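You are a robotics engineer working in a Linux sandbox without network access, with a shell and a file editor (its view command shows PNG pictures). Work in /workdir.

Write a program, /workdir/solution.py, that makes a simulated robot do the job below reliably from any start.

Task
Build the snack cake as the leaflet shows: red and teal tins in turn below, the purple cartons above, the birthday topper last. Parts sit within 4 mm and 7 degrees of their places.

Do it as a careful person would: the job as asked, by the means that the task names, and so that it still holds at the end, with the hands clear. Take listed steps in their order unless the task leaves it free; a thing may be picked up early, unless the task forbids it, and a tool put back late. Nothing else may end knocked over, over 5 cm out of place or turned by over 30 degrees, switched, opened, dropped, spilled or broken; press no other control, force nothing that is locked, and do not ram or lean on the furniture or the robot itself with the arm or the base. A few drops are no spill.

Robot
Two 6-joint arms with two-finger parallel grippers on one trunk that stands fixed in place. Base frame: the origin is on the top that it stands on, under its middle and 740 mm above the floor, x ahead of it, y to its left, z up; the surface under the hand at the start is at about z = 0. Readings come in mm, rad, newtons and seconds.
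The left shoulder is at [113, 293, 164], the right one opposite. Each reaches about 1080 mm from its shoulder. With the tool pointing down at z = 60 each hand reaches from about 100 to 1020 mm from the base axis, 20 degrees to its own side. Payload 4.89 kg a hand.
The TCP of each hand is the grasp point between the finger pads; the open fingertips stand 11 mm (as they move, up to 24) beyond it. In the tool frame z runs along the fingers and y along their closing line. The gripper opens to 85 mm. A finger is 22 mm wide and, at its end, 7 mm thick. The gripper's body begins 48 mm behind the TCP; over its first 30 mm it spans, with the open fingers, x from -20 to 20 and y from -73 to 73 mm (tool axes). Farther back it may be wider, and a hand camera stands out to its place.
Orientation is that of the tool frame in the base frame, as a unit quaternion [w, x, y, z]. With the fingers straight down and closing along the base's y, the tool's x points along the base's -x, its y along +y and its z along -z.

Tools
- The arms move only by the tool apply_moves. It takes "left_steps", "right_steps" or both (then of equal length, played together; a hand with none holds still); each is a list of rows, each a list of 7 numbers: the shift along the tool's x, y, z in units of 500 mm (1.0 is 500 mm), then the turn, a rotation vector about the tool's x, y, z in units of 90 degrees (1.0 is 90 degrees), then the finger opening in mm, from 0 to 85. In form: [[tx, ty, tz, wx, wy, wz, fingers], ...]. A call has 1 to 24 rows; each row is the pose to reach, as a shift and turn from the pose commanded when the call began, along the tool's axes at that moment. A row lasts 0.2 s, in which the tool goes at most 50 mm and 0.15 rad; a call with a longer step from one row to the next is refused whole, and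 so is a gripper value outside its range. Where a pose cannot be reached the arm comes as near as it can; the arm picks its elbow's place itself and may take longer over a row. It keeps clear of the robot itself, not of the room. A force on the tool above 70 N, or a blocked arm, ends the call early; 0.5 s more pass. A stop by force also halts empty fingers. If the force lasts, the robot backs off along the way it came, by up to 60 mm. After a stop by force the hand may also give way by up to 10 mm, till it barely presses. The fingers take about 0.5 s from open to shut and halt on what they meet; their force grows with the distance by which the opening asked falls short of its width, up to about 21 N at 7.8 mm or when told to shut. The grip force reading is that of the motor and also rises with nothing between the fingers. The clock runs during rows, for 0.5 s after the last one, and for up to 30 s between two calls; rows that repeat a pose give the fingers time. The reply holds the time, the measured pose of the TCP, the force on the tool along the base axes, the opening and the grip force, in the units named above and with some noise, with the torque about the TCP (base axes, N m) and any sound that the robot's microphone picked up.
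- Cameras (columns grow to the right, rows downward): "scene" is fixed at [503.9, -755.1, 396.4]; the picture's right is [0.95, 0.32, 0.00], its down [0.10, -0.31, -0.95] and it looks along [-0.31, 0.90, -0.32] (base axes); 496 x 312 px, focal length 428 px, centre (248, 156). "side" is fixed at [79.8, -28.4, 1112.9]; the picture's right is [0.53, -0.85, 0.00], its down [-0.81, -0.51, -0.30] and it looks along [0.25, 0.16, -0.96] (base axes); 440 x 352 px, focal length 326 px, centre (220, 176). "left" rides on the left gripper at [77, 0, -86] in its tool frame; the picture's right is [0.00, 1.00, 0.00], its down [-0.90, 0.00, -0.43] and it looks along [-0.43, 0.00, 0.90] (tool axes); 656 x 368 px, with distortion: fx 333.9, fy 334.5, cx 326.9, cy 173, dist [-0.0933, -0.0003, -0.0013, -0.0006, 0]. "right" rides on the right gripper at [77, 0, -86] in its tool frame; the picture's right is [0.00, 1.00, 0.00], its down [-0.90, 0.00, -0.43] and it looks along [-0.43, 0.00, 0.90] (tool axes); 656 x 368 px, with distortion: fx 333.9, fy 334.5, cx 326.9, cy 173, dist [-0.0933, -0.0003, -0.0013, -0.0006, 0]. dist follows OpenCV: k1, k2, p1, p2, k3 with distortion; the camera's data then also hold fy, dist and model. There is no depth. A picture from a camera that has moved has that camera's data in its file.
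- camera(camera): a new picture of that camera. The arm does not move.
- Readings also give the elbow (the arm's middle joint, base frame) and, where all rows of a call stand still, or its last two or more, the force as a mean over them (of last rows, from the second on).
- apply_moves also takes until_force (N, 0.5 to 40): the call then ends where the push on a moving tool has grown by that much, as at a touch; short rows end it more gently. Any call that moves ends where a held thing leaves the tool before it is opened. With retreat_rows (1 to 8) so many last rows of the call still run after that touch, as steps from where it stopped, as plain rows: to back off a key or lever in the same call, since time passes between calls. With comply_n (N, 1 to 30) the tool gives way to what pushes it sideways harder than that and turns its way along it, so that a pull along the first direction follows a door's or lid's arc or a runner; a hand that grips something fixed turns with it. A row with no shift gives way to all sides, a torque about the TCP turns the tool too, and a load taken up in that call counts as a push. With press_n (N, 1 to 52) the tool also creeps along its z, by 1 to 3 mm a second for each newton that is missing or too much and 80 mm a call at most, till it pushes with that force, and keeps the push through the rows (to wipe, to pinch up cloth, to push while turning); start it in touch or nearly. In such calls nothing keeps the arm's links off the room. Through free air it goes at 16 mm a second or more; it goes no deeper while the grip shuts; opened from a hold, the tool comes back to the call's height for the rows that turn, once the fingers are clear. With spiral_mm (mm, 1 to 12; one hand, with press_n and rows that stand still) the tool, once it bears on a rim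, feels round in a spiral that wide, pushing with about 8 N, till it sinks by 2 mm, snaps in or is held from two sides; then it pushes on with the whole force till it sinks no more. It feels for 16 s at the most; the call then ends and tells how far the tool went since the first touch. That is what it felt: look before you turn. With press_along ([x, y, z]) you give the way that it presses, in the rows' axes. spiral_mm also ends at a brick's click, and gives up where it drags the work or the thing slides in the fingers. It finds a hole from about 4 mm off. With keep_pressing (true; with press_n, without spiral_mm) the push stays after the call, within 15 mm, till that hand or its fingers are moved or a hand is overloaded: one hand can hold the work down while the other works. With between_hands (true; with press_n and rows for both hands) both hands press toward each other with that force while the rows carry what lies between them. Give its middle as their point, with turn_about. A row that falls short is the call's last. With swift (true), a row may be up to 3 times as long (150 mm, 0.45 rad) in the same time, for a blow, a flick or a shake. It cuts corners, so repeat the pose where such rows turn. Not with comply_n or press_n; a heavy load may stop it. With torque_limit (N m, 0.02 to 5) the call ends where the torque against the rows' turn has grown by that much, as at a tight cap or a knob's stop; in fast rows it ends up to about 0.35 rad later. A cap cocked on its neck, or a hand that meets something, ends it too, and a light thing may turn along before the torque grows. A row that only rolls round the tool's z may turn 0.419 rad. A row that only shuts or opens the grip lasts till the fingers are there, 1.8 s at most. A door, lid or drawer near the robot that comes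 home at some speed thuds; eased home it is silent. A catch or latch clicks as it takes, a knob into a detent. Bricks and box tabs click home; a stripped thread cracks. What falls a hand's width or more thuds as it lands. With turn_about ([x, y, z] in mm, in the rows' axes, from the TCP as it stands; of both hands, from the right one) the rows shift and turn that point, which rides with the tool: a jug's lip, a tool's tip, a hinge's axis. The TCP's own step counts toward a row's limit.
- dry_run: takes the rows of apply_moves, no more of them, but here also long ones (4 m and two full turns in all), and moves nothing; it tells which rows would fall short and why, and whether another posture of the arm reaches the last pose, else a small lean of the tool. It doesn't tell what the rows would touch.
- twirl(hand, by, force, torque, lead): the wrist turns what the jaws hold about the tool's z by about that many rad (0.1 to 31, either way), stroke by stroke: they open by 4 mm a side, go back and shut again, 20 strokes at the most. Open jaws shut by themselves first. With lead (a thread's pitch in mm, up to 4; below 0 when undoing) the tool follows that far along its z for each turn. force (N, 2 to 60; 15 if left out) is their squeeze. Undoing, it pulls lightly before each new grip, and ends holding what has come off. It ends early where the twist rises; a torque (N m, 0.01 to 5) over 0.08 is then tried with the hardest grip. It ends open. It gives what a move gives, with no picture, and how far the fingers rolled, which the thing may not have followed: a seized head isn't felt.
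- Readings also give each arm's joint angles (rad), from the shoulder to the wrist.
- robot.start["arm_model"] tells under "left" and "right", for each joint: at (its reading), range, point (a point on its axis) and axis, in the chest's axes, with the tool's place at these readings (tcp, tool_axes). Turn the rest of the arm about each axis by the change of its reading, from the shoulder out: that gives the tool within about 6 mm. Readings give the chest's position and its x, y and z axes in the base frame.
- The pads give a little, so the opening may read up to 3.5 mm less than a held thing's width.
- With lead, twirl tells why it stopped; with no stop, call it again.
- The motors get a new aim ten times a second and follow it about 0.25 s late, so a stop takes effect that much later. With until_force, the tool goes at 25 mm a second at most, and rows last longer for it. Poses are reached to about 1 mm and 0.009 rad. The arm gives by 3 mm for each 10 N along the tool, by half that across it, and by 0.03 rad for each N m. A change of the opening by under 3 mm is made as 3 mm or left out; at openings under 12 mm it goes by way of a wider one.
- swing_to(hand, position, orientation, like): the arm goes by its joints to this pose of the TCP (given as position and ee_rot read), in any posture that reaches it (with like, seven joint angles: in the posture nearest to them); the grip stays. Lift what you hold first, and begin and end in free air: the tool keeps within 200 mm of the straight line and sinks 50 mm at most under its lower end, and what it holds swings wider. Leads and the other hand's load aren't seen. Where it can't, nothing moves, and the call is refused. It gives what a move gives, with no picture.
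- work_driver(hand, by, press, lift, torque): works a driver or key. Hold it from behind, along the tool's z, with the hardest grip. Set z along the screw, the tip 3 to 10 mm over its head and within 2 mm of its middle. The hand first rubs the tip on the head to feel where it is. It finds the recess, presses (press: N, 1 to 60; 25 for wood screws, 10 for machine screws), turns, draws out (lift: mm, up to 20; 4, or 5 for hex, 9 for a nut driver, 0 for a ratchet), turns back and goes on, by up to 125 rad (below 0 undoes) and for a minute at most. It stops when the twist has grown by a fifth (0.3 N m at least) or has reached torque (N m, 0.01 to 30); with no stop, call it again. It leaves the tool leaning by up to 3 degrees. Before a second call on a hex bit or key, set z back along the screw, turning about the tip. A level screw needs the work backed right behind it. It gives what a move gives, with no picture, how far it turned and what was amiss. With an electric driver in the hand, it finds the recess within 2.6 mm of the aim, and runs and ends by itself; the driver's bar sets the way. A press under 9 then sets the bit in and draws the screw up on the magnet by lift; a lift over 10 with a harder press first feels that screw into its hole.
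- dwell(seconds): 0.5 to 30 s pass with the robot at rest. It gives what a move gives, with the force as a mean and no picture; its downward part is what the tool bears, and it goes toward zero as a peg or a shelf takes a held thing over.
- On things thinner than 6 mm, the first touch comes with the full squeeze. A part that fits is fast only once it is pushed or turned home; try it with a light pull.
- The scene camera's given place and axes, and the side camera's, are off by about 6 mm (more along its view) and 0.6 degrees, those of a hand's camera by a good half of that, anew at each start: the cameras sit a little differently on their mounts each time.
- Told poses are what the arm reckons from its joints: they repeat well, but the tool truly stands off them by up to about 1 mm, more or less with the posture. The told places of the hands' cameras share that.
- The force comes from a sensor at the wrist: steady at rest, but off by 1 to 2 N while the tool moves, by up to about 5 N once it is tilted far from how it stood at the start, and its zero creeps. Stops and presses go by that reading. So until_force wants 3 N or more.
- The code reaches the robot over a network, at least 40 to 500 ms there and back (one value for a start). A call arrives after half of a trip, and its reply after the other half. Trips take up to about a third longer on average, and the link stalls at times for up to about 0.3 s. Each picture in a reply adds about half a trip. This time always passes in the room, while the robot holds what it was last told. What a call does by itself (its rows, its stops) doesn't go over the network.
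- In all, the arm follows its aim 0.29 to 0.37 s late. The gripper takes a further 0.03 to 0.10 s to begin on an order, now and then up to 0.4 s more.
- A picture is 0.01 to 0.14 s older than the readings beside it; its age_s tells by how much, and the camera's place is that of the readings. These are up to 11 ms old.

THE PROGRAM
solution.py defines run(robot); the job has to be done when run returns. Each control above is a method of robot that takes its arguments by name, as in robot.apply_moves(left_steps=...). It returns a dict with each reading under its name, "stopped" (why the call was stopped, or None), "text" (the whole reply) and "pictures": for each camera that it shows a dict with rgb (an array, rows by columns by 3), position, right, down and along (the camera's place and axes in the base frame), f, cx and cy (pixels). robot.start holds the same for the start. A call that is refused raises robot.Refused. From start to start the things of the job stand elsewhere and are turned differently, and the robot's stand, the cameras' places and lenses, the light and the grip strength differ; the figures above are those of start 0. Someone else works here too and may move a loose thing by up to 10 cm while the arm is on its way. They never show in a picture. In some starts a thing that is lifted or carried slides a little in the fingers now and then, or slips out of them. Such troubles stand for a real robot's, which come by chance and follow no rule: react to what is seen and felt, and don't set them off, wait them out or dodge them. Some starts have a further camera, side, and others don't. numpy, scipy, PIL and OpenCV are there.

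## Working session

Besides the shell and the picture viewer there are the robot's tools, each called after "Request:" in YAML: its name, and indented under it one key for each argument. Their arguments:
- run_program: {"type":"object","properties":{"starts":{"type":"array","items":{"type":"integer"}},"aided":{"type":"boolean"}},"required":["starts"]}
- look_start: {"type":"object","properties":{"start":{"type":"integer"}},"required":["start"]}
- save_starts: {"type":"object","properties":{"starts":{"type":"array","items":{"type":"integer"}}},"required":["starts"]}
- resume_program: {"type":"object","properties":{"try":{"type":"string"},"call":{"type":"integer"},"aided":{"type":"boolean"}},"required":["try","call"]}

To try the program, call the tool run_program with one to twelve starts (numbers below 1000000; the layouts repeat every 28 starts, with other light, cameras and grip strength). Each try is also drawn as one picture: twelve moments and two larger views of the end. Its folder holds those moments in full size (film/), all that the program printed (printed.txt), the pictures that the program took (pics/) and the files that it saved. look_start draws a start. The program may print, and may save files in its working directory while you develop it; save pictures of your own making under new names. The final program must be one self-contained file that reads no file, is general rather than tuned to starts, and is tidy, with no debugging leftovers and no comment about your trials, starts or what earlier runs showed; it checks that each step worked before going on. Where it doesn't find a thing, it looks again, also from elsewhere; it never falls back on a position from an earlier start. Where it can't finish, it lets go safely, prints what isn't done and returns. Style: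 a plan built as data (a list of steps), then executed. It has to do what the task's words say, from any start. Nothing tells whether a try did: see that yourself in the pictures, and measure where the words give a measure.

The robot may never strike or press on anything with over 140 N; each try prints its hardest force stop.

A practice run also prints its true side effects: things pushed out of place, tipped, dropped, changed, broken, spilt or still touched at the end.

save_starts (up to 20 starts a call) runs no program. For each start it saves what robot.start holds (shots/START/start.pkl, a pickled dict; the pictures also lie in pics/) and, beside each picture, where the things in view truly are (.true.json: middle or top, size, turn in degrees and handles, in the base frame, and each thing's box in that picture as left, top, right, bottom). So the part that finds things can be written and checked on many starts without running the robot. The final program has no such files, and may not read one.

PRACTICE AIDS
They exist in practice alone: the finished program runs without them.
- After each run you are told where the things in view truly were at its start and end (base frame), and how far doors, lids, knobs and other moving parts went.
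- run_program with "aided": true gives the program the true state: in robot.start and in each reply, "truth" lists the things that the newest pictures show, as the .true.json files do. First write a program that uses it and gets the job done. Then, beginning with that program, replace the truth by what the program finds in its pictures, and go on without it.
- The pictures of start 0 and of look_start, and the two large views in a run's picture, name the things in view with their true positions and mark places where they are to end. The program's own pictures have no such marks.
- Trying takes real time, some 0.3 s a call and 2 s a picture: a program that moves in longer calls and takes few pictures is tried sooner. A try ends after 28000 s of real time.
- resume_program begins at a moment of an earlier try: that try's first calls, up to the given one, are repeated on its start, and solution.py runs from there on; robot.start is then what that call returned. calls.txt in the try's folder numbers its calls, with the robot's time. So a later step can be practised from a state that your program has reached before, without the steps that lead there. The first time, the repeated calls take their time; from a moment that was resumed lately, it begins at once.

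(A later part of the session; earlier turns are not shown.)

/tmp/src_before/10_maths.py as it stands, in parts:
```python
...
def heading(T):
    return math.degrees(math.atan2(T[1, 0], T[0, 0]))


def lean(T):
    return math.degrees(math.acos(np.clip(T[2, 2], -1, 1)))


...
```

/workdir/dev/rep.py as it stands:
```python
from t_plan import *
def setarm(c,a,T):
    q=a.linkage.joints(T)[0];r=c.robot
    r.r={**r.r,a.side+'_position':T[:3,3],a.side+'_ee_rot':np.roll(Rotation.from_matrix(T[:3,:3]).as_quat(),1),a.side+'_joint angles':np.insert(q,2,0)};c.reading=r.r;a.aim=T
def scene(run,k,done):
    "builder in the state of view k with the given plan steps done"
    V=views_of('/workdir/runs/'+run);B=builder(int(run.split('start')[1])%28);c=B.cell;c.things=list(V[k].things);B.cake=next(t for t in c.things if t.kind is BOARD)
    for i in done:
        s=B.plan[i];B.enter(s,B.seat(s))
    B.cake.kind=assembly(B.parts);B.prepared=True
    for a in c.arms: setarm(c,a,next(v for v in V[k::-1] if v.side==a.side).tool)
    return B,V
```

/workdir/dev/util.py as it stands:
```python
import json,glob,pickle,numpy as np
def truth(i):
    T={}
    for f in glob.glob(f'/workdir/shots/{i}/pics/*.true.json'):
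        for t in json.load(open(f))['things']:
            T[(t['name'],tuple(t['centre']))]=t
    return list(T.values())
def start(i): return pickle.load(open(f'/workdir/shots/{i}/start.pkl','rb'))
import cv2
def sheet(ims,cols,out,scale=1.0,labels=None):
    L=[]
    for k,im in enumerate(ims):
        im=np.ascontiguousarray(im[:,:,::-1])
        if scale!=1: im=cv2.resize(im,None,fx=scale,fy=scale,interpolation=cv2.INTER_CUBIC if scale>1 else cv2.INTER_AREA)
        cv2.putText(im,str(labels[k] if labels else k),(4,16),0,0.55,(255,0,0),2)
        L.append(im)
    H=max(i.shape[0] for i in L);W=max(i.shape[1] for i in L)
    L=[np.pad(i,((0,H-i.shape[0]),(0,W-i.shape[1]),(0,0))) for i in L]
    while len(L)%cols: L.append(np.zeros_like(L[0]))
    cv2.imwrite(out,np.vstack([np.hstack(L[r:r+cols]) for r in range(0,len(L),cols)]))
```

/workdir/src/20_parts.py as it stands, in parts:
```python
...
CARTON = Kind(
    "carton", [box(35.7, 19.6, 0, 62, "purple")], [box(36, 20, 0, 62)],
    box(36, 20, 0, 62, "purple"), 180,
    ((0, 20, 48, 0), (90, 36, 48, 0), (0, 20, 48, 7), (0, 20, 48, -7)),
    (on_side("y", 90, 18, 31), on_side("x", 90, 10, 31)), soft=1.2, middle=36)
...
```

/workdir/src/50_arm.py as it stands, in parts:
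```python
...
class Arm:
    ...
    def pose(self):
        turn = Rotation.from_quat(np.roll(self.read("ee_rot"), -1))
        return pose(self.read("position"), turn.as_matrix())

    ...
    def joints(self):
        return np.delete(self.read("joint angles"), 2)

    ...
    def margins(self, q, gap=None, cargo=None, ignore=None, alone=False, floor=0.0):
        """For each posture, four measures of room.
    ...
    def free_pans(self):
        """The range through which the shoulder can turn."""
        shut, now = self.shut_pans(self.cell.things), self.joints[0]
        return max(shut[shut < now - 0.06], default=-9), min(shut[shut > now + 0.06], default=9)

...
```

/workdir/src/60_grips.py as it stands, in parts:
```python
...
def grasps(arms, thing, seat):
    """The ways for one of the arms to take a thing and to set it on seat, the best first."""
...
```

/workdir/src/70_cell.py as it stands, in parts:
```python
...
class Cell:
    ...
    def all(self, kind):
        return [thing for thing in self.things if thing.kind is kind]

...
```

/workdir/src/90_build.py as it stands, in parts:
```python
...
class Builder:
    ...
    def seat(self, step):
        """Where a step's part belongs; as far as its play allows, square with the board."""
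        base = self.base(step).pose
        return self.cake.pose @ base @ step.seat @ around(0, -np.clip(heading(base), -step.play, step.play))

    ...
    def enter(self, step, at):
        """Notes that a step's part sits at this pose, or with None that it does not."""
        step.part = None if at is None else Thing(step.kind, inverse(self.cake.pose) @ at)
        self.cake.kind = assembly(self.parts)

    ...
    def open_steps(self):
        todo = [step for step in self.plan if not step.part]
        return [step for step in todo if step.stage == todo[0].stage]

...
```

Request:
run_program:
  starts: [9,16,27,112,113,115,122,129,132,133,135,137]

```text
start 9: the program ran to its end; ended at 919 s after 406 calls; force stops 0; side effects: none; picture: runs/050_start9/film.png
truly, at the start (base frame, mm): round cake board middle [264.0, 442.0, 19.0], turned 91.0 degrees; square pillar middle [357.0, 604.0, 52.0], turned -32.0 degrees; red wafer roll tin middle [424.0, 518.0, 45.0], turned 108.0 degrees; teal wafer roll tin middle [278.0, 677.0, 45.0], turned 83.0 degrees; red wafer roll tin middle [262.0, 771.0, 45.0], turned -76.0 degrees; teal wafer roll tin middle [521.0, 795.0, 45.0], turned -18.0 degrees; red wafer roll tin middle [153.0, 660.0, 45.0], turned 163.0 degrees; teal wafer roll tin middle [492.0, 707.0, 45.0], turned 98.0 degrees; middle tier middle [432.0, 243.0, 42.0], turned -95.0 degrees; plum drop carton middle [83.0, 9.0, 31.0], turned 127.0 degrees; plum drop carton middle [418.0, 432.0, 31.0], turned 143.0 degrees; plum drop carton middle [318.0, 256.0, 31.0], turned 161.0 degrees; top tier middle [491.0, 0.0, 22.0], turned -44.0 degrees; birthday topper middle [438.0, 604.0, 57.0], turned -61.0 degrees
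truly, at the end (base frame, mm): round cake board middle [265.0, 442.0, 19.0], turned 91.0 degrees; square pillar middle [265.0, 442.0, 68.0], turned -89.0 degrees; red wafer roll tin middle [266.0, 374.0, 61.0], turned 108.0 degrees; teal wafer roll tin middle [324.0, 409.0, 61.0], turned 84.0 degrees; red wafer roll tin middle [323.0, 476.0, 61.0], turned -75.0 degrees; teal wafer roll tin middle [264.0, 509.0, 61.0], turned -15.0 degrees; red wafer roll tin middle [205.0, 475.0, 61.0], turned 89.0 degrees; teal wafer roll tin middle [206.0, 407.0, 61.0], turned 143.0 degrees; middle tier middle [265.0, 442.0, 147.0], turned -90.0 degrees; plum drop carton middle [215.0, 442.0, 142.0], turned 90.0 degrees; plum drop carton middle [315.0, 442.0, 142.0], turned 90.0 degrees; plum drop carton middle [264.0, 491.0, 142.0], turned -179.0 degrees; plum drop carton middle [266.0, 392.0, 142.0], turned -180.0 degrees; top tier middle [265.0, 441.0, 197.0], turned 1.0 degrees; birthday topper middle [265.0, 441.0, 247.0], turned -89.0 degrees; yellow t-shirt middle [307.0, -419.0, 32.0], its own corners (two of the hem, then the upper outer ends) [[386.0, -414.0, 1.0], [314.0, -423.0, 1.0], [258.0, -321.0, 1.0], [362.0, -496.0, 1.0]], the middle of its top edge [223.0, -397.0, 5.0], 20% lying open
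Setback: a part is not where it was.
The cake is built.

start 16: the program ran to its end; ended at 652 s after 355 calls; force stops 0; side effects: none; picture: runs/050_start16/film.png
truly, at the start (base frame, mm): round cake board middle [328.0, -21.0, 19.0], turned -88.0 degrees; square pillar middle [404.0, 286.0, 52.0], turned 76.0 degrees; red wafer roll tin middle [249.0, 139.0, 45.0], turned -155.0 degrees; teal wafer roll tin middle [216.0, 252.0, 45.0], turned 114.0 degrees; red wafer roll tin middle [318.0, 413.0, 45.0], turned 145.0 degrees; teal wafer roll tin middle [132.0, 100.0, 45.0], turned -131.0 degrees; red wafer roll tin middle [515.0, 394.0, 45.0], turned 172.0 degrees; teal wafer roll tin middle [284.0, 207.0, 45.0], turned -10.0 degrees; middle tier middle [437.0, -234.0, 42.0], turned -2.0 degrees; plum drop carton middle [159.0, -285.0, 31.0], turned 32.0 degrees; plum drop carton middle [306.0, -247.0, 31.0], turned 80.0 degrees; plum drop carton middle [363.0, -363.0, 31.0], turned 35.0 degrees; plum drop carton middle [169.0, 19.0, 31.0], turned -122.0 degrees; top tier middle [195.0, -199.0, 22.0], turned 82.0 degrees; birthday topper middle [456.0, 189.0, 57.0], turned -93.0 degrees; leaflet middle [632.0, 23.0, 133.0], turned -90.0 degrees
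truly, at the end (base frame, mm): round cake board middle [328.0, -21.0, 19.0], turned -88.0 degrees; square pillar middle [328.0, -21.0, 68.0], turned 92.0 degrees; red wafer roll tin middle [268.0, 12.0, 61.0], turned -152.0 degrees; teal wafer roll tin middle [270.0, -56.0, 61.0], turned 130.0 degrees; red wafer roll tin middle [330.0, -89.0, 61.0], turned 146.0 degrees; teal wafer roll tin middle [325.0, 46.0, 61.0], turned -129.0 degrees; red wafer roll tin middle [385.0, 15.0, 61.0], turned 172.0 degrees; teal wafer roll tin middle [388.0, -53.0, 61.0], turned -9.0 degrees; middle tier middle [327.0, -21.0, 147.0], turned 2.0 degrees; plum drop carton middle [329.0, -71.0, 142.0], turned -178.0 degrees; plum drop carton middle [377.0, -19.0, 142.0], turned 93.0 degrees; plum drop carton middle [277.0, -23.0, 142.0], turned 92.0 degrees; plum drop carton middle [325.0, 29.0, 142.0], turned -178.0 degrees; top tier middle [328.0, -21.0, 197.0], turned 92.0 degrees; birthday topper middle [328.0, -21.0, 247.0], turned -88.0 degrees; topper holder middle [457.0, 189.0, 15.0], turned 87.0 degrees
The cake is built.

start 27: the program ran to its end; ended at 958 s after 471 calls; force stops 0; side effects: none; picture: runs/050_start27/film.png
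truly, at the start (base frame, mm): round cake board middle [374.0, 25.0, 19.0], turned -97.0 degrees; square pillar middle [105.0, 136.0, 52.0], turned -2.0 degrees; red wafer roll tin middle [306.0, 410.0, 45.0], turned 11.0 degrees; teal wafer roll tin middle [89.0, 223.0, 45.0], turned 62.0 degrees; red wafer roll tin middle [379.0, 215.0, 45.0], turned -106.0 degrees; teal wafer roll tin middle [167.0, -17.0, 45.0], turned 32.0 degrees; red wafer roll tin middle [385.0, 391.0, 45.0], turned -104.0 degrees; teal wafer roll tin middle [217.0, 170.0, 45.0], turned -2.0 degrees; middle tier middle [331.0, -251.0, 42.0], turned -96.0 degrees; plum drop carton middle [504.0, -240.0, 31.0], turned -131.0 degrees; plum drop carton middle [321.0, -436.0, 31.0], turned 143.0 degrees; plum drop carton middle [94.0, -221.0, 31.0], turned -77.0 degrees; plum drop carton middle [172.0, -325.0, 31.0], turned 127.0 degrees; top tier middle [496.0, -354.0, 22.0], turned -40.0 degrees; birthday topper middle [298.0, 236.0, 57.0], turned -86.0 degrees; topper holder middle [298.0, 236.0, 15.0], turned 94.0 degrees
truly, at the end (base frame, mm): round cake board middle [374.0, 26.0, 19.0], turned -97.0 degrees; square pillar middle [374.0, 26.0, 68.0], turned -6.0 degrees; red wafer roll tin middle [319.0, 67.0, 61.0], turned 5.0 degrees; teal wafer roll tin middle [383.0, 93.0, 61.0], turned 70.0 degrees; red wafer roll tin middle [367.0, -42.0, 61.0], turned -99.0 degrees; teal wafer roll tin middle [428.0, -15.0, 61.0], turned 26.0 degrees; red wafer roll tin middle [436.0, 52.0, 61.0], turned -111.0 degrees; teal wafer roll tin middle [312.0, -1.0, 61.0], turned -10.0 degrees; middle tier middle [374.0, 25.0, 147.0], turned -97.0 degrees; plum drop carton middle [424.0, 20.0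, 142.0], turned -96.0 degrees; plum drop carton middle [368.0, -24.0, 142.0], turned 173.0 degrees; plum drop carton middle [325.0, 31.0, 142.0], turned 83.0 degrees; plum drop carton middle [380.0, 75.0, 142.0], turned 173.0 degrees; top tier middle [374.0, 26.0, 197.0], turned -6.0 degrees; birthday topper middle [376.0, 25.0, 247.0], turned -97.0 degrees; topper holder middle [298.0, 236.0, 15.0], turned 94.0 degrees
truly, parts that move: ceiling light switch rocker turns from -7 (shut) to 7 (open) degrees: 7 at the start, 7 to 7 on the way, 7 at the end
Setback: the carton has slipped.
Setback: the part is not between the fingers.
Setback: a part is not where it was.
The cake is built.

start 112: the program ran to its end; ended at 816 s after 378 calls; force stops 0; side effects: none; picture: runs/050_start112/film.png
truly, at the start (base frame, mm): round cake board middle [364.0, 71.0, 19.0], turned 19.0 degrees; square pillar middle [433.0, 532.0, 52.0], turned 123.0 degrees; red wafer roll tin middle [189.0, 414.0, 45.0], turned 19.0 degrees; teal wafer roll tin middle [224.0, 309.0, 45.0], turned -145.0 degrees; red wafer roll tin middle [344.0, 267.0, 45.0], turned 29.0 degrees; teal wafer roll tin middle [339.0, 477.0, 45.0], turned 79.0 degrees; red wafer roll tin middle [421.0, 238.0, 45.0], turned 90.0 degrees; teal wafer roll tin middle [317.0, 394.0, 45.0], turned 19.0 degrees; middle tier middle [382.0, -205.0, 42.0], turned 20.0 degrees; plum drop carton middle [148.0, 14.0, 31.0], turned 158.0 degrees; plum drop carton middle [242.0, 229.0, 31.0], turned 176.0 degrees; plum drop carton middle [109.0, -280.0, 31.0], turned -138.0 degrees; plum drop carton middle [122.0, -196.0, 31.0], turned 5.0 degrees; top tier middle [101.0, -110.0, 22.0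], turned -161.0 degrees; birthday topper middle [527.0, 317.0, 57.0], turned -80.0 degrees; topper holder middle [527.0, 317.0, 15.0], turned 100.0 degrees
truly, at the end (base frame, mm): round cake board middle [363.0, 71.0, 19.0], turned 19.0 degrees; square pillar middle [363.0, 70.0, 68.0], turned 109.0 degrees; red wafer roll tin middle [375.0, 137.0, 61.0], turned 157.0 degrees; teal wafer roll tin middle [312.0, 115.0, 61.0], turned -37.0 degrees; red wafer roll tin middle [299.0, 48.0, 61.0], turned 34.0 degrees; teal wafer roll tin middle [351.0, 4.0, 61.0], turned 82.0 degrees; red wafer roll tin middle [414.0, 26.0, 61.0], turned 94.0 degrees; teal wafer roll tin middle [427.0, 92.0, 61.0], turned 22.0 degrees; middle tier middle [362.0, 70.0, 147.0], turned 19.0 degrees; plum drop carton middle [379.0, 23.0, 142.0], turned -160.0 degrees; plum drop carton middle [410.0, 86.0, 142.0], turned -71.0 degrees; plum drop carton middle [347.0, 117.0, 142.0], turned -161.0 degrees; plum drop carton middle [316.0, 54.0, 142.0], turned -71.0 degrees; top tier middle [362.0, 70.0, 197.0], turned -161.0 degrees; birthday topper middle [363.0, 71.0, 247.0], turned -161.0 degrees; yellow t-shirt middle [307.0, -719.0, 32.0], its own corners (two of the hem, then the upper outer ends) [[386.0, -715.0, 1.0], [314.0, -723.0, 1.0], [258.0, -621.0, 1.0], [362.0, -796.0, 1.0]], the middle of its top edge [223.0, -697.0, 5.0], 20% lying open
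truly, parts that move: ceiling light switch rocker turns from -7 (shut) to 7 (open) degrees: 7 at the start, 7 to 7 on the way, 7 at the end
The cake is built.

start 113: the program ran to its end; ended at 728 s after 357 calls; force stops 0; side effects: none; picture: runs/050_start113/film.png
truly, at the start (base frame, mm): round cake board middle [372.0, 93.0, 19.0], turned -147.0 degrees; square pillar middle [491.0, 276.0, 52.0], turned 25.0 degrees; red wafer roll tin middle [290.0, 319.0, 45.0], turned -23.0 degrees; teal wafer roll tin middle [327.0, 418.0, 45.0], turned -9.0 degrees; red wafer roll tin middle [207.0, 468.0, 45.0], turned 151.0 degrees; teal wafer roll tin middle [362.0, 527.0, 45.0], turned -22.0 degrees; red wafer roll tin middle [185.0, 162.0, 45.0], turned -161.0 degrees; teal wafer roll tin middle [384.0, 305.0, 45.0], turned 100.0 degrees; middle tier middle [396.0, -189.0, 42.0], turned -3.0 degrees; plum drop carton middle [129.0, 36.0, 31.0], turned 159.0 degrees; plum drop carton middle [100.0, -271.0, 31.0], turned 143.0 degrees; plum drop carton middle [105.0, -173.0, 31.0], turned 148.0 degrees; plum drop carton middle [250.0, -160.0, 31.0], turned -75.0 degrees; top tier middle [407.0, -347.0, 22.0], turned 96.0 degrees; birthday topper middle [428.0, 422.0, 57.0], turned -113.0 degrees; leaflet middle [624.0, 100.0, 133.0], turned -90.0 degrees
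truly, at the end (base frame, mm): round cake board middle [372.0, 93.0, 19.0], turned -147.0 degrees; square pillar middle [372.0, 93.0, 68.0], turned 33.0 degrees; red wafer roll tin middle [316.0, 56.0, 61.0], turned -21.0 degrees; teal wafer roll tin middle [312.0, 123.0, 61.0], turned -4.0 degrees; red wafer roll tin middle [369.0, 160.0, 61.0], turned -56.0 degrees; teal wafer roll tin middle [376.0, 25.0, 61.0], turned -18.0 degrees; red wafer roll tin middle [433.0, 63.0, 61.0], turned -159.0 degrees; teal wafer roll tin middle [429.0, 130.0, 61.0], turned 105.0 degrees; middle tier middle [372.0, 93.0, 147.0], turned 34.0 degrees; plum drop carton middle [400.0, 52.0, 142.0], turned -147.0 degrees; plum drop carton middle [345.0, 134.0, 142.0], turned -146.0 degrees; plum drop carton middle [331.0, 65.0, 142.0], turned 124.0 degrees; plum drop carton middle [414.0, 121.0, 142.0], turned -57.0 degrees; top tier middle [372.0, 93.0, 197.0], turned 123.0 degrees; birthday topper middle [374.0, 93.0, 247.0], turned -147.0 degrees; leaflet middle [624.0, 100.0, 133.0], turned -90.0 degrees
The cake is built.

start 115: the program ran to its end; ended at 856 s after 373 calls; force stops 0; side effects: none; picture: runs/050_start115/film.png
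truly, at the start (base frame, mm): round cake board middle [304.0, 120.0, 19.0], turned -90.0 degrees; square pillar middle [423.0, 310.0, 52.0], turned 118.0 degrees; red wafer roll tin middle [448.0, 162.0, 45.0], turned 97.0 degrees; teal wafer roll tin middle [273.0, 294.0, 45.0], turned 173.0 degrees; red wafer roll tin middle [498.0, 345.0, 45.0], turned -113.0 degrees; teal wafer roll tin middle [294.0, 462.0, 45.0], turned 49.0 degrees; red wafer roll tin middle [192.0, 336.0, 45.0], turned 170.0 degrees; teal wafer roll tin middle [592.0, 343.0, 45.0], turned -34.0 degrees; middle tier middle [321.0, -130.0, 42.0], turned -88.0 degrees; plum drop carton middle [449.0, 235.0, 31.0], turned -9.0 degrees; plum drop carton middle [248.0, -15.0, 31.0], turned -164.0 degrees; plum drop carton middle [198.0, -87.0, 31.0], turned 157.0 degrees; plum drop carton middle [209.0, -239.0, 31.0], turned 161.0 degrees; top tier middle [410.0, -290.0, 22.0], turned 8.0 degrees; birthday topper middle [381.0, 386.0, 57.0], turned -107.0 degrees; leaflet middle [616.0, 32.0, 133.0], turned -93.0 degrees
truly, at the end (base frame, mm): round cake board middle [304.0, 120.0, 19.0], turned -90.0 degrees; square pillar middle [304.0, 120.0, 68.0], turned 90.0 degrees; red wafer roll tin middle [304.0, 52.0, 61.0], turned 68.0 degrees; teal wafer roll tin middle [245.0, 86.0, 61.0], turned 172.0 degrees; red wafer roll tin middle [362.0, 153.0, 61.0], turned -112.0 degrees; teal wafer roll tin middle [305.0, 187.0, 61.0], turned 21.0 degrees; red wafer roll tin middle [246.0, 154.0, 61.0], turned 125.0 degrees; teal wafer roll tin middle [362.0, 86.0, 61.0], turned -38.0 degrees; middle tier middle [304.0, 120.0, 147.0], turned -91.0 degrees; plum drop carton middle [353.0, 118.0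, 142.0], turned -91.0 degrees; plum drop carton middle [303.0, 70.0, 142.0], turned 179.0 degrees; plum drop carton middle [254.0, 120.0, 142.0], turned -91.0 degrees; plum drop carton middle [305.0, 169.0, 142.0], turned 178.0 degrees; top tier middle [304.0, 119.0, 197.0], turned -1.0 degrees; birthday topper middle [305.0, 121.0, 247.0], turned -91.0 degrees; leaflet middle [616.0, 32.0, 133.0], turned -93.0 degrees
truly, parts that move: ceiling light switch rocker turns from -7 (shut) to 7 (open) degrees: 7 at the start, 7 to 7 on the way, 7 at the end
Setback: the part is not between the fingers.
The cake is built.

start 122: the program ran to its end; ended at 916 s after 426 calls; force stops 0; side effects: none; picture: runs/050_start122/film.png
truly, at the start (base frame, mm): round cake board middle [301.0, 197.0, 19.0], turned -94.0 degrees; square pillar middle [218.0, 548.0, 52.0], turned -110.0 degrees; red wafer roll tin middle [145.0, 94.0, 45.0], turned 131.0 degrees; teal wafer roll tin middle [562.0, 421.0, 45.0], turned -3.0 degrees; red wafer roll tin middle [233.0, 442.0, 45.0], turned 45.0 degrees; teal wafer roll tin middle [277.0, 350.0, 45.0], turned -157.0 degrees; red wafer roll tin middle [386.0, 369.0, 45.0], turned -47.0 degrees; teal wafer roll tin middle [315.0, 570.0, 45.0], turned 6.0 degrees; middle tier middle [314.0, -20.0, 42.0], turned -99.0 degrees; plum drop carton middle [98.0, 253.0, 31.0], turned -147.0 degrees; plum drop carton middle [181.0, -155.0, 31.0], turned 75.0 degrees; plum drop carton middle [379.0, -222.0, 31.0], turned -19.0 degrees; plum drop carton middle [47.0, -266.0, 31.0], turned -52.0 degrees; top tier middle [250.0, -255.0, 22.0], turned -95.0 degrees; birthday topper middle [354.0, 464.0, 57.0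], turned -90.0 degrees; leaflet middle [544.0, 110.0, 133.0], turned -88.0 degrees
truly, at the end (base frame, mm): round cake board middle [302.0, 197.0, 19.0], turned -94.0 degrees; square pillar middle [302.0, 197.0, 68.0], turned -94.0 degrees; red wafer roll tin middle [363.0, 226.0, 61.0], turned 173.0 degrees; teal wafer roll tin middle [241.0, 167.0, 61.0], turned -7.0 degrees; red wafer roll tin middle [246.0, 235.0, 61.0], turned 42.0 degrees; teal wafer roll tin middle [307.0, 265.0, 61.0], turned -177.0 degrees; red wafer roll tin middle [298.0, 130.0, 61.0], turned -52.0 degrees; teal wafer roll tin middle [358.0, 160.0, 61.0], turned 2.0 degrees; middle tier middle [302.0, 197.0, 147.0], turned -93.0 degrees; plum drop carton middle [305.0, 246.0, 142.0], turned 177.0 degrees; plum drop carton middle [352.0, 194.0, 142.0], turned 86.0 degrees; plum drop carton middle [299.0, 147.0, 142.0], turned -3.0 degrees; plum drop carton middle [253.0, 200.0, 142.0], turned -93.0 degrees; top tier middle [303.0, 197.0, 197.0], turned -93.0 degrees; birthday topper middle [303.0, 197.0, 247.0], turned -94.0 degrees; leaflet middle [544.0, 110.0, 133.0], turned -88.0 degrees
truly, parts that move: door lever turns from 0 (shut) to 40 (open) degrees: -0 at the start, -0 to -0 on the way, -0 at the end
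Setback: a part is not where it was.
Setback: the carton has slipped.
The cake is built.

start 129: the program ran to its end; ended at 730 s after 400 calls; force stops 0; side effects: none; picture: runs/050_start129/film.png
truly, at the start (base frame, mm): round cake board middle [283.0, 39.0, 19.0], turned -91.0 degrees; square pillar middle [338.0, 470.0, 52.0], turned 170.0 degrees; red wafer roll tin middle [398.0, 345.0, 45.0], turned -113.0 degrees; teal wafer roll tin middle [318.0, 315.0, 45.0], turned 19.0 degrees; red wafer roll tin middle [59.0, 175.0, 45.0], turned 59.0 degrees; teal wafer roll tin middle [203.0, 227.0, 45.0], turned -4.0 degrees; red wafer roll tin middle [429.0, 181.0, 45.0], turned 55.0 degrees; teal wafer roll tin middle [145.0, 327.0, 45.0], turned 7.0 degrees; middle tier middle [318.0, -163.0, 42.0], turned -92.0 degrees; plum drop carton middle [93.0, -123.0, 31.0], turned 22.0 degrees; plum drop carton middle [70.0, -302.0, 31.0], turned 105.0 degrees; plum drop carton middle [255.0, -267.0, 31.0], turned -176.0 degrees; plum drop carton middle [137.0, 13.0, 31.0], turned 76.0 degrees; top tier middle [386.0, -325.0, 22.0], turned -91.0 degrees; birthday topper middle [339.0, 234.0, 57.0], turned -112.0 degrees; topper holder middle [339.0, 234.0, 15.0], turned 68.0 degrees
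truly, at the end (base frame, mm): round cake board middle [282.0, 39.0, 19.0], turned -91.0 degrees; square pillar middle [282.0, 39.0, 68.0], turned 179.0 degrees; red wafer roll tin middle [342.0, 71.0, 61.0], turned -112.0 degrees; teal wafer roll tin middle [340.0, 4.0, 61.0], turned 17.0 degrees; red wafer roll tin middle [225.0, 75.0, 61.0], turned 58.0 degrees; teal wafer roll tin middle [223.0, 6.0, 61.0], turned -6.0 degrees; red wafer roll tin middle [281.0, -29.0, 61.0], turned 24.0 degrees; teal wafer roll tin middle [284.0, 107.0, 61.0], turned -130.0 degrees; middle tier middle [282.0, 39.0, 148.0], turned -90.0 degrees; plum drop carton middle [332.0, 38.0, 142.0], turned 90.0 degrees; plum drop carton middle [70.0, -302.0, 31.0], turned 105.0 degrees; plum drop carton middle [232.0, 38.0, 142.0], turned -89.0 degrees; plum drop carton middle [282.0, -11.0, 142.0], turned 0.0 degrees; top tier middle [386.0, -325.0, 22.0], turned -91.0 degrees; birthday topper middle [339.0, 234.0, 57.0], turned -112.0 degrees; leaflet middle [574.0, 50.0, 133.0], turned -90.0 degrees
Setback: no arm can bring the carton to its place.
Setback: no arm can bring the carton to its place.
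Setback: no arm can bring the carton to its place.
Setback: no arm can bring the carton to its place.
Setback: no arm can bring the carton to its place.
Setback: no arm can bring the carton to its place.
Setback: no arm can bring the carton to its place.
Not in place: carton, top tier, topper.

start 132: the program ran to its end; ended at 693 s after 393 calls; force stops 0; side effects: none; picture: runs/050_start132/film.png
truly, at the start (base frame, mm): round cake board middle [340.0, -2.0, 19.0], turned -89.0 degrees; square pillar middle [493.0, 361.0, 52.0], turned 9.0 degrees; red wafer roll tin middle [377.0, 434.0, 45.0], turned -70.0 degrees; teal wafer roll tin middle [178.0, 87.0, 45.0], turned -137.0 degrees; red wafer roll tin middle [134.0, 9.0, 45.0], turned 99.0 degrees; teal wafer roll tin middle [188.0, 164.0, 45.0], turned -10.0 degrees; red wafer roll tin middle [316.0, 285.0, 45.0], turned 126.0 degrees; teal wafer roll tin middle [484.0, 148.0, 45.0], turned -86.0 degrees; middle tier middle [334.0, -398.0, 42.0], turned 115.0 degrees; plum drop carton middle [495.0, -39.0, 31.0], turned -83.0 degrees; plum drop carton middle [231.0, -224.0, 31.0], turned -105.0 degrees; plum drop carton middle [484.0, -234.0, 31.0], turned -86.0 degrees; plum drop carton middle [264.0, -156.0, 31.0], turned -52.0 degrees; top tier middle [88.0, -116.0, 22.0], turned -99.0 degrees; birthday topper middle [549.0, 278.0, 57.0], turned -116.0 degrees; topper holder middle [549.0, 278.0, 15.0], turned 64.0 degrees
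truly, at the end (base frame, mm): round cake board middle [340.0, -1.0, 19.0], turned -89.0 degrees; square pillar middle [339.0, -1.0, 68.0], turned 1.0 degrees; red wafer roll tin middle [281.0, 32.0, 61.0], turned -69.0 degrees; teal wafer roll tin middle [398.0, -35.0, 61.0], turned -137.0 degrees; red wafer roll tin middle [398.0, 34.0, 61.0], turned 99.0 degrees; teal wafer roll tin middle [281.0, -35.0, 61.0], turned -10.0 degrees; red wafer roll tin middle [340.0, -69.0, 61.0], turned 81.0 degrees; teal wafer roll tin middle [338.0, 66.0, 61.0], turned -131.0 degrees; middle tier middle [339.0, -1.0, 147.0], turned 90.0 degrees; plum drop carton middle [339.0, 48.0, 142.0], turned 0.0 degrees; plum drop carton middle [340.0, -51.0, 142.0], turned 0.0 degrees; plum drop carton middle [389.0, -1.0, 142.0], turned -89.0 degrees; plum drop carton middle [290.0, -1.0, 142.0], turned -89.0 degrees; top tier middle [340.0, -1.0, 197.0], turned -90.0 degrees; birthday topper middle [339.0, -1.0, 247.0], turned -89.0 degrees; leaflet middle [624.0, 0.0, 133.0], turned -90.0 degrees
Setback: the fingers did not close on the teal tin.
The cake is built.

start 133: the program ran to its end; ended at 750 s after 359 calls; force stops 0; side effects: none; picture: runs/050_start133/film.png
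truly, at the start (base frame, mm): round cake board middle [357.0, 66.0, 19.0], turned -85.0 degrees; square pillar middle [604.0, 251.0, 52.0], turned 109.0 degrees; red wafer roll tin middle [198.0, 202.0, 45.0], turned -47.0 degrees; teal wafer roll tin middle [115.0, 0.0, 45.0], turned -93.0 degrees; red wafer roll tin middle [271.0, 365.0, 45.0], turned -169.0 degrees; teal wafer roll tin middle [81.0, 164.0, 45.0], turned -147.0 degrees; red wafer roll tin middle [294.0, 279.0, 45.0], turned 99.0 degrees; teal wafer roll tin middle [400.0, 243.0, 45.0], turned 29.0 degrees; middle tier middle [358.0, -176.0, 42.0], turned -101.0 degrees; plum drop carton middle [218.0, 38.0, 31.0], turned 105.0 degrees; plum drop carton middle [210.0, -96.0, 31.0], turned -10.0 degrees; plum drop carton middle [255.0, -304.0, 31.0], turned 27.0 degrees; plum drop carton middle [144.0, -186.0, 31.0], turned -176.0 degrees; top tier middle [258.0, -406.0, 22.0], turned -93.0 degrees; birthday topper middle [412.0, 347.0, 57.0], turned -78.0 degrees; ceiling light switch rocker middle [734.0, 400.0, 403.0], turned to 7.0 degrees (shut -7.0, open 7.0)
truly, at the end (base frame, mm): round cake board middle [357.0, 67.0, 19.0], turned -85.0 degrees; square pillar middle [357.0, 67.0, 68.0], turned 96.0 degrees; red wafer roll tin middle [364.0, -1.0, 61.0], turned -71.0 degrees; teal wafer roll tin middle [419.0, 38.0, 61.0], turned -88.0 degrees; red wafer roll tin middle [296.0, 95.0, 61.0], turned -163.0 degrees; teal wafer roll tin middle [352.0, 134.0, 61.0], turned -141.0 degrees; red wafer roll tin middle [413.0, 105.0, 61.0], turned 105.0 degrees; teal wafer roll tin middle [302.0, 28.0, 61.0], turned 34.0 degrees; middle tier middle [357.0, 66.0, 147.0], turned -84.0 degrees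; plum drop carton middle [407.0, 72.0, 142.0], turned 96.0 degrees; plum drop carton middle [363.0, 17.0, 142.0], turned 6.0 degrees; plum drop carton middle [351.0, 116.0, 142.0], turned -173.0 degrees; plum drop carton middle [308.0, 61.0, 142.0], turned 96.0 degrees; top tier middle [358.0, 67.0, 197.0], turned -84.0 degrees; birthday topper middle [356.0, 66.0, 247.0], turned -85.0 degrees; leaflet middle [611.0, -22.0, 133.0], turned -85.0 degrees
truly, parts that move: ceiling light switch rocker turns from -7 (shut) to 7 (open) degrees: 7 at the start, 7 to 7 on the way, 7 at the end
The cake is built.

start 135: the program ran to its end; ended at 863 s after 404 calls; force stops 0; side effects: none; picture: runs/050_start135/film.png
truly, at the start (base frame, mm): round cake board middle [335.0, 0.0, 19.0], turned -90.0 degrees; square pillar middle [167.0, 298.0, 52.0], turned 109.0 degrees; red wafer roll tin middle [366.0, 328.0, 45.0], turned 165.0 degrees; teal wafer roll tin middle [306.0, 189.0, 45.0], turned 127.0 degrees; red wafer roll tin middle [571.0, 333.0, 45.0], turned 145.0 degrees; teal wafer roll tin middle [188.0, 233.0, 45.0], turned 166.0 degrees; red wafer roll tin middle [470.0, 141.0, 45.0], turned 62.0 degrees; teal wafer roll tin middle [181.0, 28.0, 45.0], turned 125.0 degrees; middle tier middle [333.0, -226.0, 42.0], turned -4.0 degrees; plum drop carton middle [93.0, -183.0, 31.0], turned -12.0 degrees; plum drop carton middle [185.0, -285.0, 31.0], turned 155.0 degrees; plum drop carton middle [523.0, -283.0, 31.0], turned -50.0 degrees; plum drop carton middle [147.0, -128.0, 31.0], turned 0.0 degrees; top tier middle [365.0, -425.0, 22.0], turned 169.0 degrees; birthday topper middle [437.0, 222.0, 57.0], turned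 -81.0 degrees; leaflet middle [617.0, 23.0, 133.0], turned -92.0 degrees
truly, at the end (base frame, mm): round cake board middle [335.0, 0.0, 19.0], turned -90.0 degrees; square pillar middle [335.0, 0.0, 68.0], turned 0.0 degrees; red wafer roll tin middle [277.0, 34.0, 61.0], turned 164.0 degrees; teal wafer roll tin middle [394.0, -34.0, 61.0], turned 128.0 degrees; red wafer roll tin middle [394.0, 33.0, 61.0], turned 146.0 degrees; teal wafer roll tin middle [276.0, -33.0, 61.0], turned 152.0 degrees; red wafer roll tin middle [336.0, -68.0, 61.0], turned 33.0 degrees; teal wafer roll tin middle [336.0, 68.0, 61.0], turned 126.0 degrees; middle tier middle [335.0, 0.0, 147.0], turned 0.0 degrees; plum drop carton middle [285.0, -1.0, 142.0], turned -90.0 degrees; plum drop carton middle [334.0, 49.0, 142.0], turned -180.0 degrees; plum drop carton middle [385.0, -1.0, 142.0], turned -90.0 degrees; plum drop carton middle [334.0, -50.0, 142.0], turned 0.0 degrees; top tier middle [335.0, -1.0, 197.0], turned 180.0 degrees; birthday topper middle [335.0, 0.0, 247.0], turned -90.0 degrees; topper holder middle [438.0, 223.0, 15.0], turned 99.0 degrees
Setback: a part is not where it was.
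The cake is built.

start 137: the program ran to its end; ended at 821 s after 394 calls; force stops 0; side effects: none; picture: runs/050_start137/film.png
truly, at the start (base frame, mm): round cake board middle [351.0, 2.0, 19.0], turned -93.0 degrees; square pillar middle [251.0, 239.0, 52.0], turned 133.0 degrees; red wafer roll tin middle [477.0, 153.0, 45.0], turned 118.0 degrees; teal wafer roll tin middle [553.0, 300.0, 45.0], turned -13.0 degrees; red wafer roll tin middle [95.0, 193.0, 45.0], turned -120.0 degrees; teal wafer roll tin middle [374.0, 157.0, 45.0], turned 95.0 degrees; red wafer roll tin middle [343.0, 435.0, 45.0], turned 120.0 degrees; teal wafer roll tin middle [233.0, 175.0, 45.0], turned 9.0 degrees; middle tier middle [384.0, -234.0, 42.0], turned 124.0 degrees; plum drop carton middle [87.0, -299.0, 31.0], turned 16.0 degrees; plum drop carton middle [312.0, 151.0, 31.0], turned -172.0 degrees; plum drop carton middle [205.0, 30.0, 31.0], turned -16.0 degrees; plum drop carton middle [140.0, -218.0, 31.0], turned 44.0 degrees; top tier middle [444.0, -423.0, 22.0], turned 7.0 degrees; birthday topper middle [423.0, 257.0, 57.0], turned -78.0 degrees; leaflet middle [630.0, 7.0, 133.0], turned -89.0 degrees
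truly, at the end (base frame, mm): round cake board middle [349.0, 1.0, 19.0], turned -93.0 degrees; square pillar middle [349.0, 1.0, 68.0], turned 87.0 degrees; red wafer roll tin middle [346.0, -67.0, 61.0], turned 84.0 degrees; teal wafer roll tin middle [406.0, -36.0, 61.0], turned -16.0 degrees; red wafer roll tin middle [292.0, 38.0, 61.0], turned -120.0 degrees; teal wafer roll tin middle [289.0, -29.0, 61.0], turned 93.0 degrees; red wafer roll tin middle [410.0, 32.0, 61.0], turned 118.0 degrees; teal wafer roll tin middle [353.0, 69.0, 61.0], turned 5.0 degrees; middle tier middle [349.0, 1.0, 147.0], turned 86.0 degrees; plum drop carton middle [353.0, 51.0, 142.0], turned -4.0 degrees; plum drop carton middle [399.0, -2.0, 142.0], turned -93.0 degrees; plum drop carton middle [346.0, -49.0, 142.0], turned -4.0 degrees; plum drop carton middle [299.0, 5.0, 142.0], turned 87.0 degrees; top tier middle [349.0, 2.0, 197.0], turned -4.0 degrees; birthday topper middle [349.0, 2.0, 247.0], turned -94.0 degrees; topper holder middle [423.0, 257.0, 15.0], turned 102.0 degrees
truly, parts that move: door lever turns from 0 (shut) to 40 (open) degrees: -0 at the start, -0 to -0 on the way, -0 at the end
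Setback: a part is not where it was.
Setback: a part is not where it was.
The cake is built.
```

```bash
cd /workdir; ls runs/050_start129; python dev/sum.py 50; tail -45 runs/050_start129/log.txt | cut -c1-200
```

```text
calls.txt
film
film.png
log.txt
pics
printed.txt
solution.py
views.pkl
050_start112 | pilL | redL | teaL | teaL | redL | redL38 | teaL | midR | carL | carL | carR | carR38 | toptiL | topL30 END [] 815.60
050_start113 | pilL | redL | teaL | teaL | redL | redL23 | teaL | midR | carL | carL | carR | carR23 | toptiR | topL30 END [] 727.90
050_start115 | pilL | teaL | redL | redL | teaL | teaL15 | redL23 | midL gone middle tier [ 321.09 -130.62   -0.21] [the part is not between the fingers @66] | midL | carL | carL | carL | carR15 | toptiR ~0.72(0,-0,3,0d) | topL30 END [] 855.90
050_start122 | pilL15 | teaL | redL | redL | teaL | teaL | redL15 | midL | carL | carR | carR | carR30 [a part is not where it was @93] | carR60 ~0.74(-6,-0,4,2d) ~0.73(6,-0,-3,3d) miss(6,3d@103) ~0.53(2,0,2,6d) miss(-0,6d@106) ~0.21(0,0,0,0d) ~0.17(0,0,0,0d) [the carton has slipped @108] ~0.47(4,-0,-11,2d) ~0.84(4,-0,2,1d) | carL | toptiR15 | topL30 END [] 915.80
050_start129 | pilR23 | teaL | redL | redL | teaL | teaL38 | redL | midR | carL | carL | carR (dry6/15) (dry6/15) (dry6/15) (dry6/15) (dry6/15) (dry6/15) (dry6/15) (dry6/15) (dry6/15) (dry6/15) (dry6/15) (dry6/15) (dry6/15) (dry6/15) (dry6/15) (dry6/15) [no arm can bring the carton to its place @92] (dry6/15) (dry6/15) (dry6/15) (dry6/15) (dry6/15) (dry6/15) (dry6/15) (dry6/15) (dry6/15) (dry6/15) (dry6/15) (dry6/15) (dry6/15) (dry6/15) (dry6/15) (dry6/15) [no arm can bring the carton to its place @92] (dry6/15) (dry6/15) (dry6/15) (dry6/15) (dry6/15) (dry6/15) (dry6/15) (dry6/15) (dry6/15) (dry6/15) (dry6/15) (dry6/15)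 (dry6/15) (dry6/15) (dry6/15) (dry6/15) [no arm can bring the carton to its place @92] (dry6/15) (dry6/15) (dry6/15) (dry6/15) (dry6/15) (dry6/15) (dry6/15) (dry6/15) (dry6/15) (dry6/15) (dry6/15) (dry6/15) (dry6/15) (dry6/15) (dry6/15) (dry6/15) [no arm can bring the carton to its place @92] (dry6/15) (dry6/15) (dry6/15) (dry6/15) (dry6/15) (dry6/15) (dry6/15) (dry6/15) (dry6/15) (dry6/15) (dry6/15) (dry6/15) (dry6/15) (dry6/15) (dry6/15) (dry6/15) [no arm can bring the carton to its place @92] (dry6/15) (dry6/15) (dry6/15) (dry6/15) (dry6/15) (dry6/15) (dry6/15) (dry6/15) (dry6/15) (dry6/15) (dry6/15) (dry6/15) (dry6/15) (dry6/15) (dry6/15) (dry6/15) [no arm can bring the carton to its place @92] (dry6/15) (dry6/15) (dry6/15) (dry6/15) (dry6/15) (dry6/15) (dry6/15) (dry6/15) (dry6/15) (dry6/15) (dry6/15) (dry6/15) (dry6/15) (dry6/15) (dry6/15) (dry6/15) [no arm can bring the carton to its place @92] END ['carton', 'top tier', 'topper'] 729.80
050_start132 | pilL | redL | teaL [the fingers did not close on the teal tin @31] | teaL | teaL | redL | redL | teaL | midR | carR | carR | carR | carR | toptiR | topL30 END [] 692.80
050_start133 | pilL15 | teaL | redL | redL | teaL | teaL | redL | midR | carR | carL | carR | carR15 | toptiR15 | topL30 END [] 749.50
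050_start135 | pilL23 | redL | teaL | teaL | redL | teaL | redL | midR | carR | carR [a part is not where it was @93] | carR | carR | carR15 | toptiR | topL30 END [] 862.60
050_start137 | pilL | teaL [a part is not where it was @26] | teaL | redL | redL [a part is not where it was @43] | redL | teaL | teaL | redL | midR | carR | carL | carR15 | carR38 | toptiR | topL30 END [] 821.20
050_start16 | pilL | redL | teaL | teaL | redL | redL | teaL | midR | carL | carR | carR | carR38 | toptiR | topL30 END [] 652.00
050_start27 | pilL | teaL | redL | redR | teaL | teaL15 | redL | midR | carR | carR ~0.84(4,-0,-6,15d) miss(6,15d@93) [the carton has slipped @95] | car>L15 [the part is not between the fingers @103] | car>R23 | carR | carR30 [a part is not where it was @117] | carR30 | carR23 | toptiR | topL30 END [] 958.30
050_start9 | red>L | pilL15 ~0.91(1,0,4,1d) | redL15 | teaL | teaL | redL | redL23 | teaL23 | midL15 | carL | carL | carL23 [a part is not where it was @98] | carL15 | carL38 | toptiL15 | topL30 END [] 918.50
TROUBLE no arm can bring the carton to its place
noway dry 15 right hand would fall short: row 6 (row 6: the arm would meet the robot's body; short by 31.0 mm and 0.0 rad; another posture of the arm reaches the last pose)
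noway carton left 23.00 other
noway carton left 15.00 other
noway carton left 30.00 other
noway dry 15 right hand would fall short: row 6 (row 6: the arm would meet the robot's body; short by 31.0 mm and 0.0 rad; another posture of the arm reaches the last pose)
noway carton left 30.00 other
noway dry 15 right hand would fall short: row 6 (row 6: the arm would meet the robot's body; short by 31.0 mm and 0.0 rad; another posture of the arm reaches the last pose)
noway carton left 15.00 other
noway carton left 15.00 other
noway dry 15 right hand would fall short: row 6 (row 6: the arm would meet the robot's body; short by 27.0 mm and 0.0 rad; another posture of the arm reaches the last pose)
noway dry 15 right hand would fall short: row 6 (row 6: the arm would meet the robot's body; short by 28.0 mm and 0.0 rad; another posture of the arm reaches the last pose)
noway carton left 23.00 other
noway dry 15 right hand would fall short: row 6 (row 6: the arm would meet the robot's body; short by 27.0 mm and 0.0 rad; another posture of the arm reaches the last pose)
noway carton left 30.00 other
noway dry 15 right hand would fall short: row 6 (row 6: the arm would meet the robot's body; short by 31.0 mm and 0.0 rad; another posture of the arm reaches the last pose)
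noway dry 15 right hand would fall short: row 6 (row 6: the arm would meet the robot's body; short by 29.0 mm and 0.0 rad; another posture of the arm reaches the last pose)
noway carton left 30.00 other
noway carton left 15.00 other
noway dry 15 right hand would fall short: row 6 (row 6: the arm would meet the robot's body; short by 27.0 mm and 0.0 rad; another posture of the arm reaches the last pose)
noway carton left 15.00 other
noway dry 15 right hand would fall short: row 6 (row 6: the arm would meet the robot's body; short by 31.0 mm and 0.0 rad; another posture of the arm reaches the last pose)
noway carton left 23.00 other
noway dry 15 right hand would fall short: row 6 (row 6: the arm would meet the robot's body; short by 28.0 mm and 0.0 rad; another posture of the arm reaches the last pose)
noway carton left 30.00 other
noway dry 15 right hand would fall short: row 6 (row 6: the arm would meet the robot's body; short by 27.0 mm and 0.0 rad; another posture of the arm reaches the last pose)
noway dry 15 right hand would fall short: row 6 (row 6: the arm would meet the robot's body; short by 31.0 mm and 0.0 rad; another posture of the arm reaches the last pose)
noway dry 15 right hand would fall short: row 6 (row 6: the arm would meet the robot's body; short by 29.0 mm and 0.0 rad; another posture of the arm reaches the last pose)
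noway carton left 30.00 other
noway dry 15 right hand would fall short: row 6 (row 6: the arm would meet the robot's body; short by 31.0 mm and 0.0 rad; another posture of the arm reaches the last pose)
noway carton left 15.00 other
noway carton left 15.00 other
noway carton left 23.00 other
noway carton right 53.00 the right arm can't reach
noway carton right 53.00 the right arm can't reach
noway carton left 30.00 other
noway dry 15 right hand would fall short: row 6 (row 6: the arm would meet the robot's body; short by 31.0 mm and 0.0 rad; another posture of the arm reaches the last pose)
noway carton left 30.00 other
noway carton left 15.00 other
noway carton left 15.00 other
noway carton left 23.00 other
noway carton left 30.00 other
noway carton left 30.00 other
TROUBLE no arm can bring the carton to its place
END ['carton', 'top tier', 'topper'] 729.80
```

```bash
cd /workdir/dev && cat why.py; grep -n "dry_run\|apply" ../runs/050_start129/calls.txt | tail -150 | head -40 | cut -c1-200; cat > r.py <<'E'
from rep import *
import load
load.log=lambda *a:print(*a)
B,V=scene('050_start129',92,range(8));c=B.cell
for s in B.plan[8:12]:
    p=B.seat(s)[:3,3];print(p)
    if p[1]<60: B.enter(s,B.seat(s))
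for a in c.arms: print(a.side,a.joints,a.free_pans(),a.aim[:3,3])
step=B.open_steps()[0];t=c.all(CARTON)[0];print(t.pose[:3,3],heading(t.pose))
for g in itertools.islice(grasps(c.arms,t,B.seat(step)),24):
    T=t.pose@g.tool;q=g.arm.linkage.joints(T)[0]
    print(g.arm.side,round(g.cost,1),g.width,round(180-lean(g.tool)),T[:3,2],T[:3,0],q,g.arm.margins(q[None],g.width+14,alone=True))
E
python r.py
```

```text
def parts(self,q,gap=None,cargo=None):
    tools,rods=self.linkage.layout(q);centres,radii,limb=rod_beads(rods);hand=hand_beads(self.span if gap is None else gap)
    if cargo is not None: hand=np.vstack([hand,np.c_[cargo,np.zeros(len(cargo))]])
    centres=np.hstack([centres,carried(tools[0],hand[:,:3])[None]]);radii=np.r_[radii,hand[:,3]];limb=np.r_[limb,np.full(len(hand),HAND)];R=np.r_[LIMB_ROOM,0][limb];c={}
    def add(n,v,m=slice(None)): c[f'{n}-{limb[m][v.argmin()]}']=min(v.min(),c.get(f'{n}-{limb[m][v.argmin()]}',99))
    for t in self.cell.things:
        if t is not self.load: add(t.kind.name,nearest(t.solids('hull'),centres,radii)[0]-R)
    add('room',np.minimum(centres-ROOM_FROM,ROOM_TO-centres).min(2)[0]-radii)
    for n,b,f in(('mast',self.cell.fixtures,UPPER),('other',self.other.solids(self.other.joints)+self.other.linkage.foot,UPPER),('foot',self.linkage.foot,WRIST)): m=limb>=f;add(n,nearest(b,centres[:,m],radii[m])[0]-SELF_ROOM,m)
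    for k in np.flatnonzero(ROD_LIMBS<WRIST): m=limb>=max(ROD_LIMBS[k]+2,WRIST);add(f'self{k}',rod_distance(centres[:,m],rods[:,k,0],rods[:,k,1])[0]-radii[m]-ROD_RADII[k]-SELF_ROOM,m)
    return c
def why(self,T,gap=None,cargo=None):
    q=self.linkage.joints(T)
    if np.isnan(q).any(): return 'noIK'
    c=parts(self,q,gap,cargo);k=min(c,key=c.get);return f'{k}:{c[k]:.0f}'
236:236 501.7 s apply_moves
237:237 504.3 s apply_moves
239:239 509.7 s apply_moves
240:240 510.1 s dry_run
241:241 511.4 s apply_moves
242:242 514.1 s apply_moves
244:244 516.1 s apply_moves
245:245 521.0 s apply_moves
247:247 523.0 s apply_moves
248:248 524.5 s apply_moves
249:249 526.1 s apply_moves
250:250 527.4 s apply_moves
251:251 528.7 s apply_moves
252:252 530.2 s apply_moves
254:254 537.8 s apply_moves
255:255 541.5 s apply_moves
257:257 544.6 s apply_moves
259:259 550.6 s apply_moves
260:260 554.0 s apply_moves
262:262 556.0 s apply_moves
263:263 558.6 s apply_moves
265:265 563.5 s apply_moves
266:266 563.9 s dry_run
267:267 565.4 s apply_moves
268:268 569.3 s apply_moves
270:270 571.3 s apply_moves
271:271 576.2 s apply_moves
273:273 578.2 s apply_moves
275:275 585.9 s apply_moves
276:276 589.6 s apply_moves
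278:278 592.6 s apply_moves
280:280 598.5 s apply_moves
281:281 601.8 s apply_moves
283:283 604.0 s apply_moves
284:284 606.7 s apply_moves
286:286 613.3 s apply_moves
287:287 613.7 s dry_run
288:288 614.4 s dry_run
289:289 617.0 s dry_run
290:290 617.6 s dry_run
[280.45 -11.92 112.07]
[331.61  36.89 112.07]
[282.79  88.05 112.07]
[231.64  39.23 112.07]
left [ 0.66 -0.05  1.94  1.89  1.57  0.67] (-9, 9) [332.45  37.85 223.1 ]
right [ 0.94 -0.01  1.9   1.9   1.58  0.92] (-9, 9) [230.5   37.44 224.62]
[  76.27 -307.82   -0.01] 110.72984839402137
right 27.6 20 38 [ 0.22 -0.58 -0.79] [-0.28  0.74 -0.62] [ 1.21 -0.34  2.65  1.78  1.99  2.53] [[ 7.   34.44 30.    0.24]]
left 31.2 20 23 [ 0.14 -0.37 -0.92] [-0.33  0.86 -0.39] [1.39 0.59 1.74 2.73 1.64 0.17] [[ 7.   35.77 30.    0.7 ]]
left 31.5 20 15 [ 0.09 -0.24 -0.97] [-0.34  0.9  -0.26] [1.38 0.6  1.64 2.5  1.62 0.17] [[ 7.   36.83 30.    1.3 ]]
left 31.8 20 30 [ 0.18 -0.47 -0.87] [-0.31  0.81 -0.5 ] [1.4  0.6  1.82 2.93 1.67 0.17] [[ 7.   35.04 30.    0.37]]
right 38.0 20 38 [ 0.22 -0.58 -0.79] [ 0.28 -0.74  0.62] [ 1.21 -0.34  2.65  1.78  1.99 -0.61] [[ 7.   34.44 30.    0.24]]
left 47.0 20 30 [ 0.18 -0.47 -0.87] [ 0.31 -0.81  0.5 ] [ 1.4   0.6   1.82  2.93  1.67 -2.98] [[ 7.   35.04 30.    0.37]]
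```

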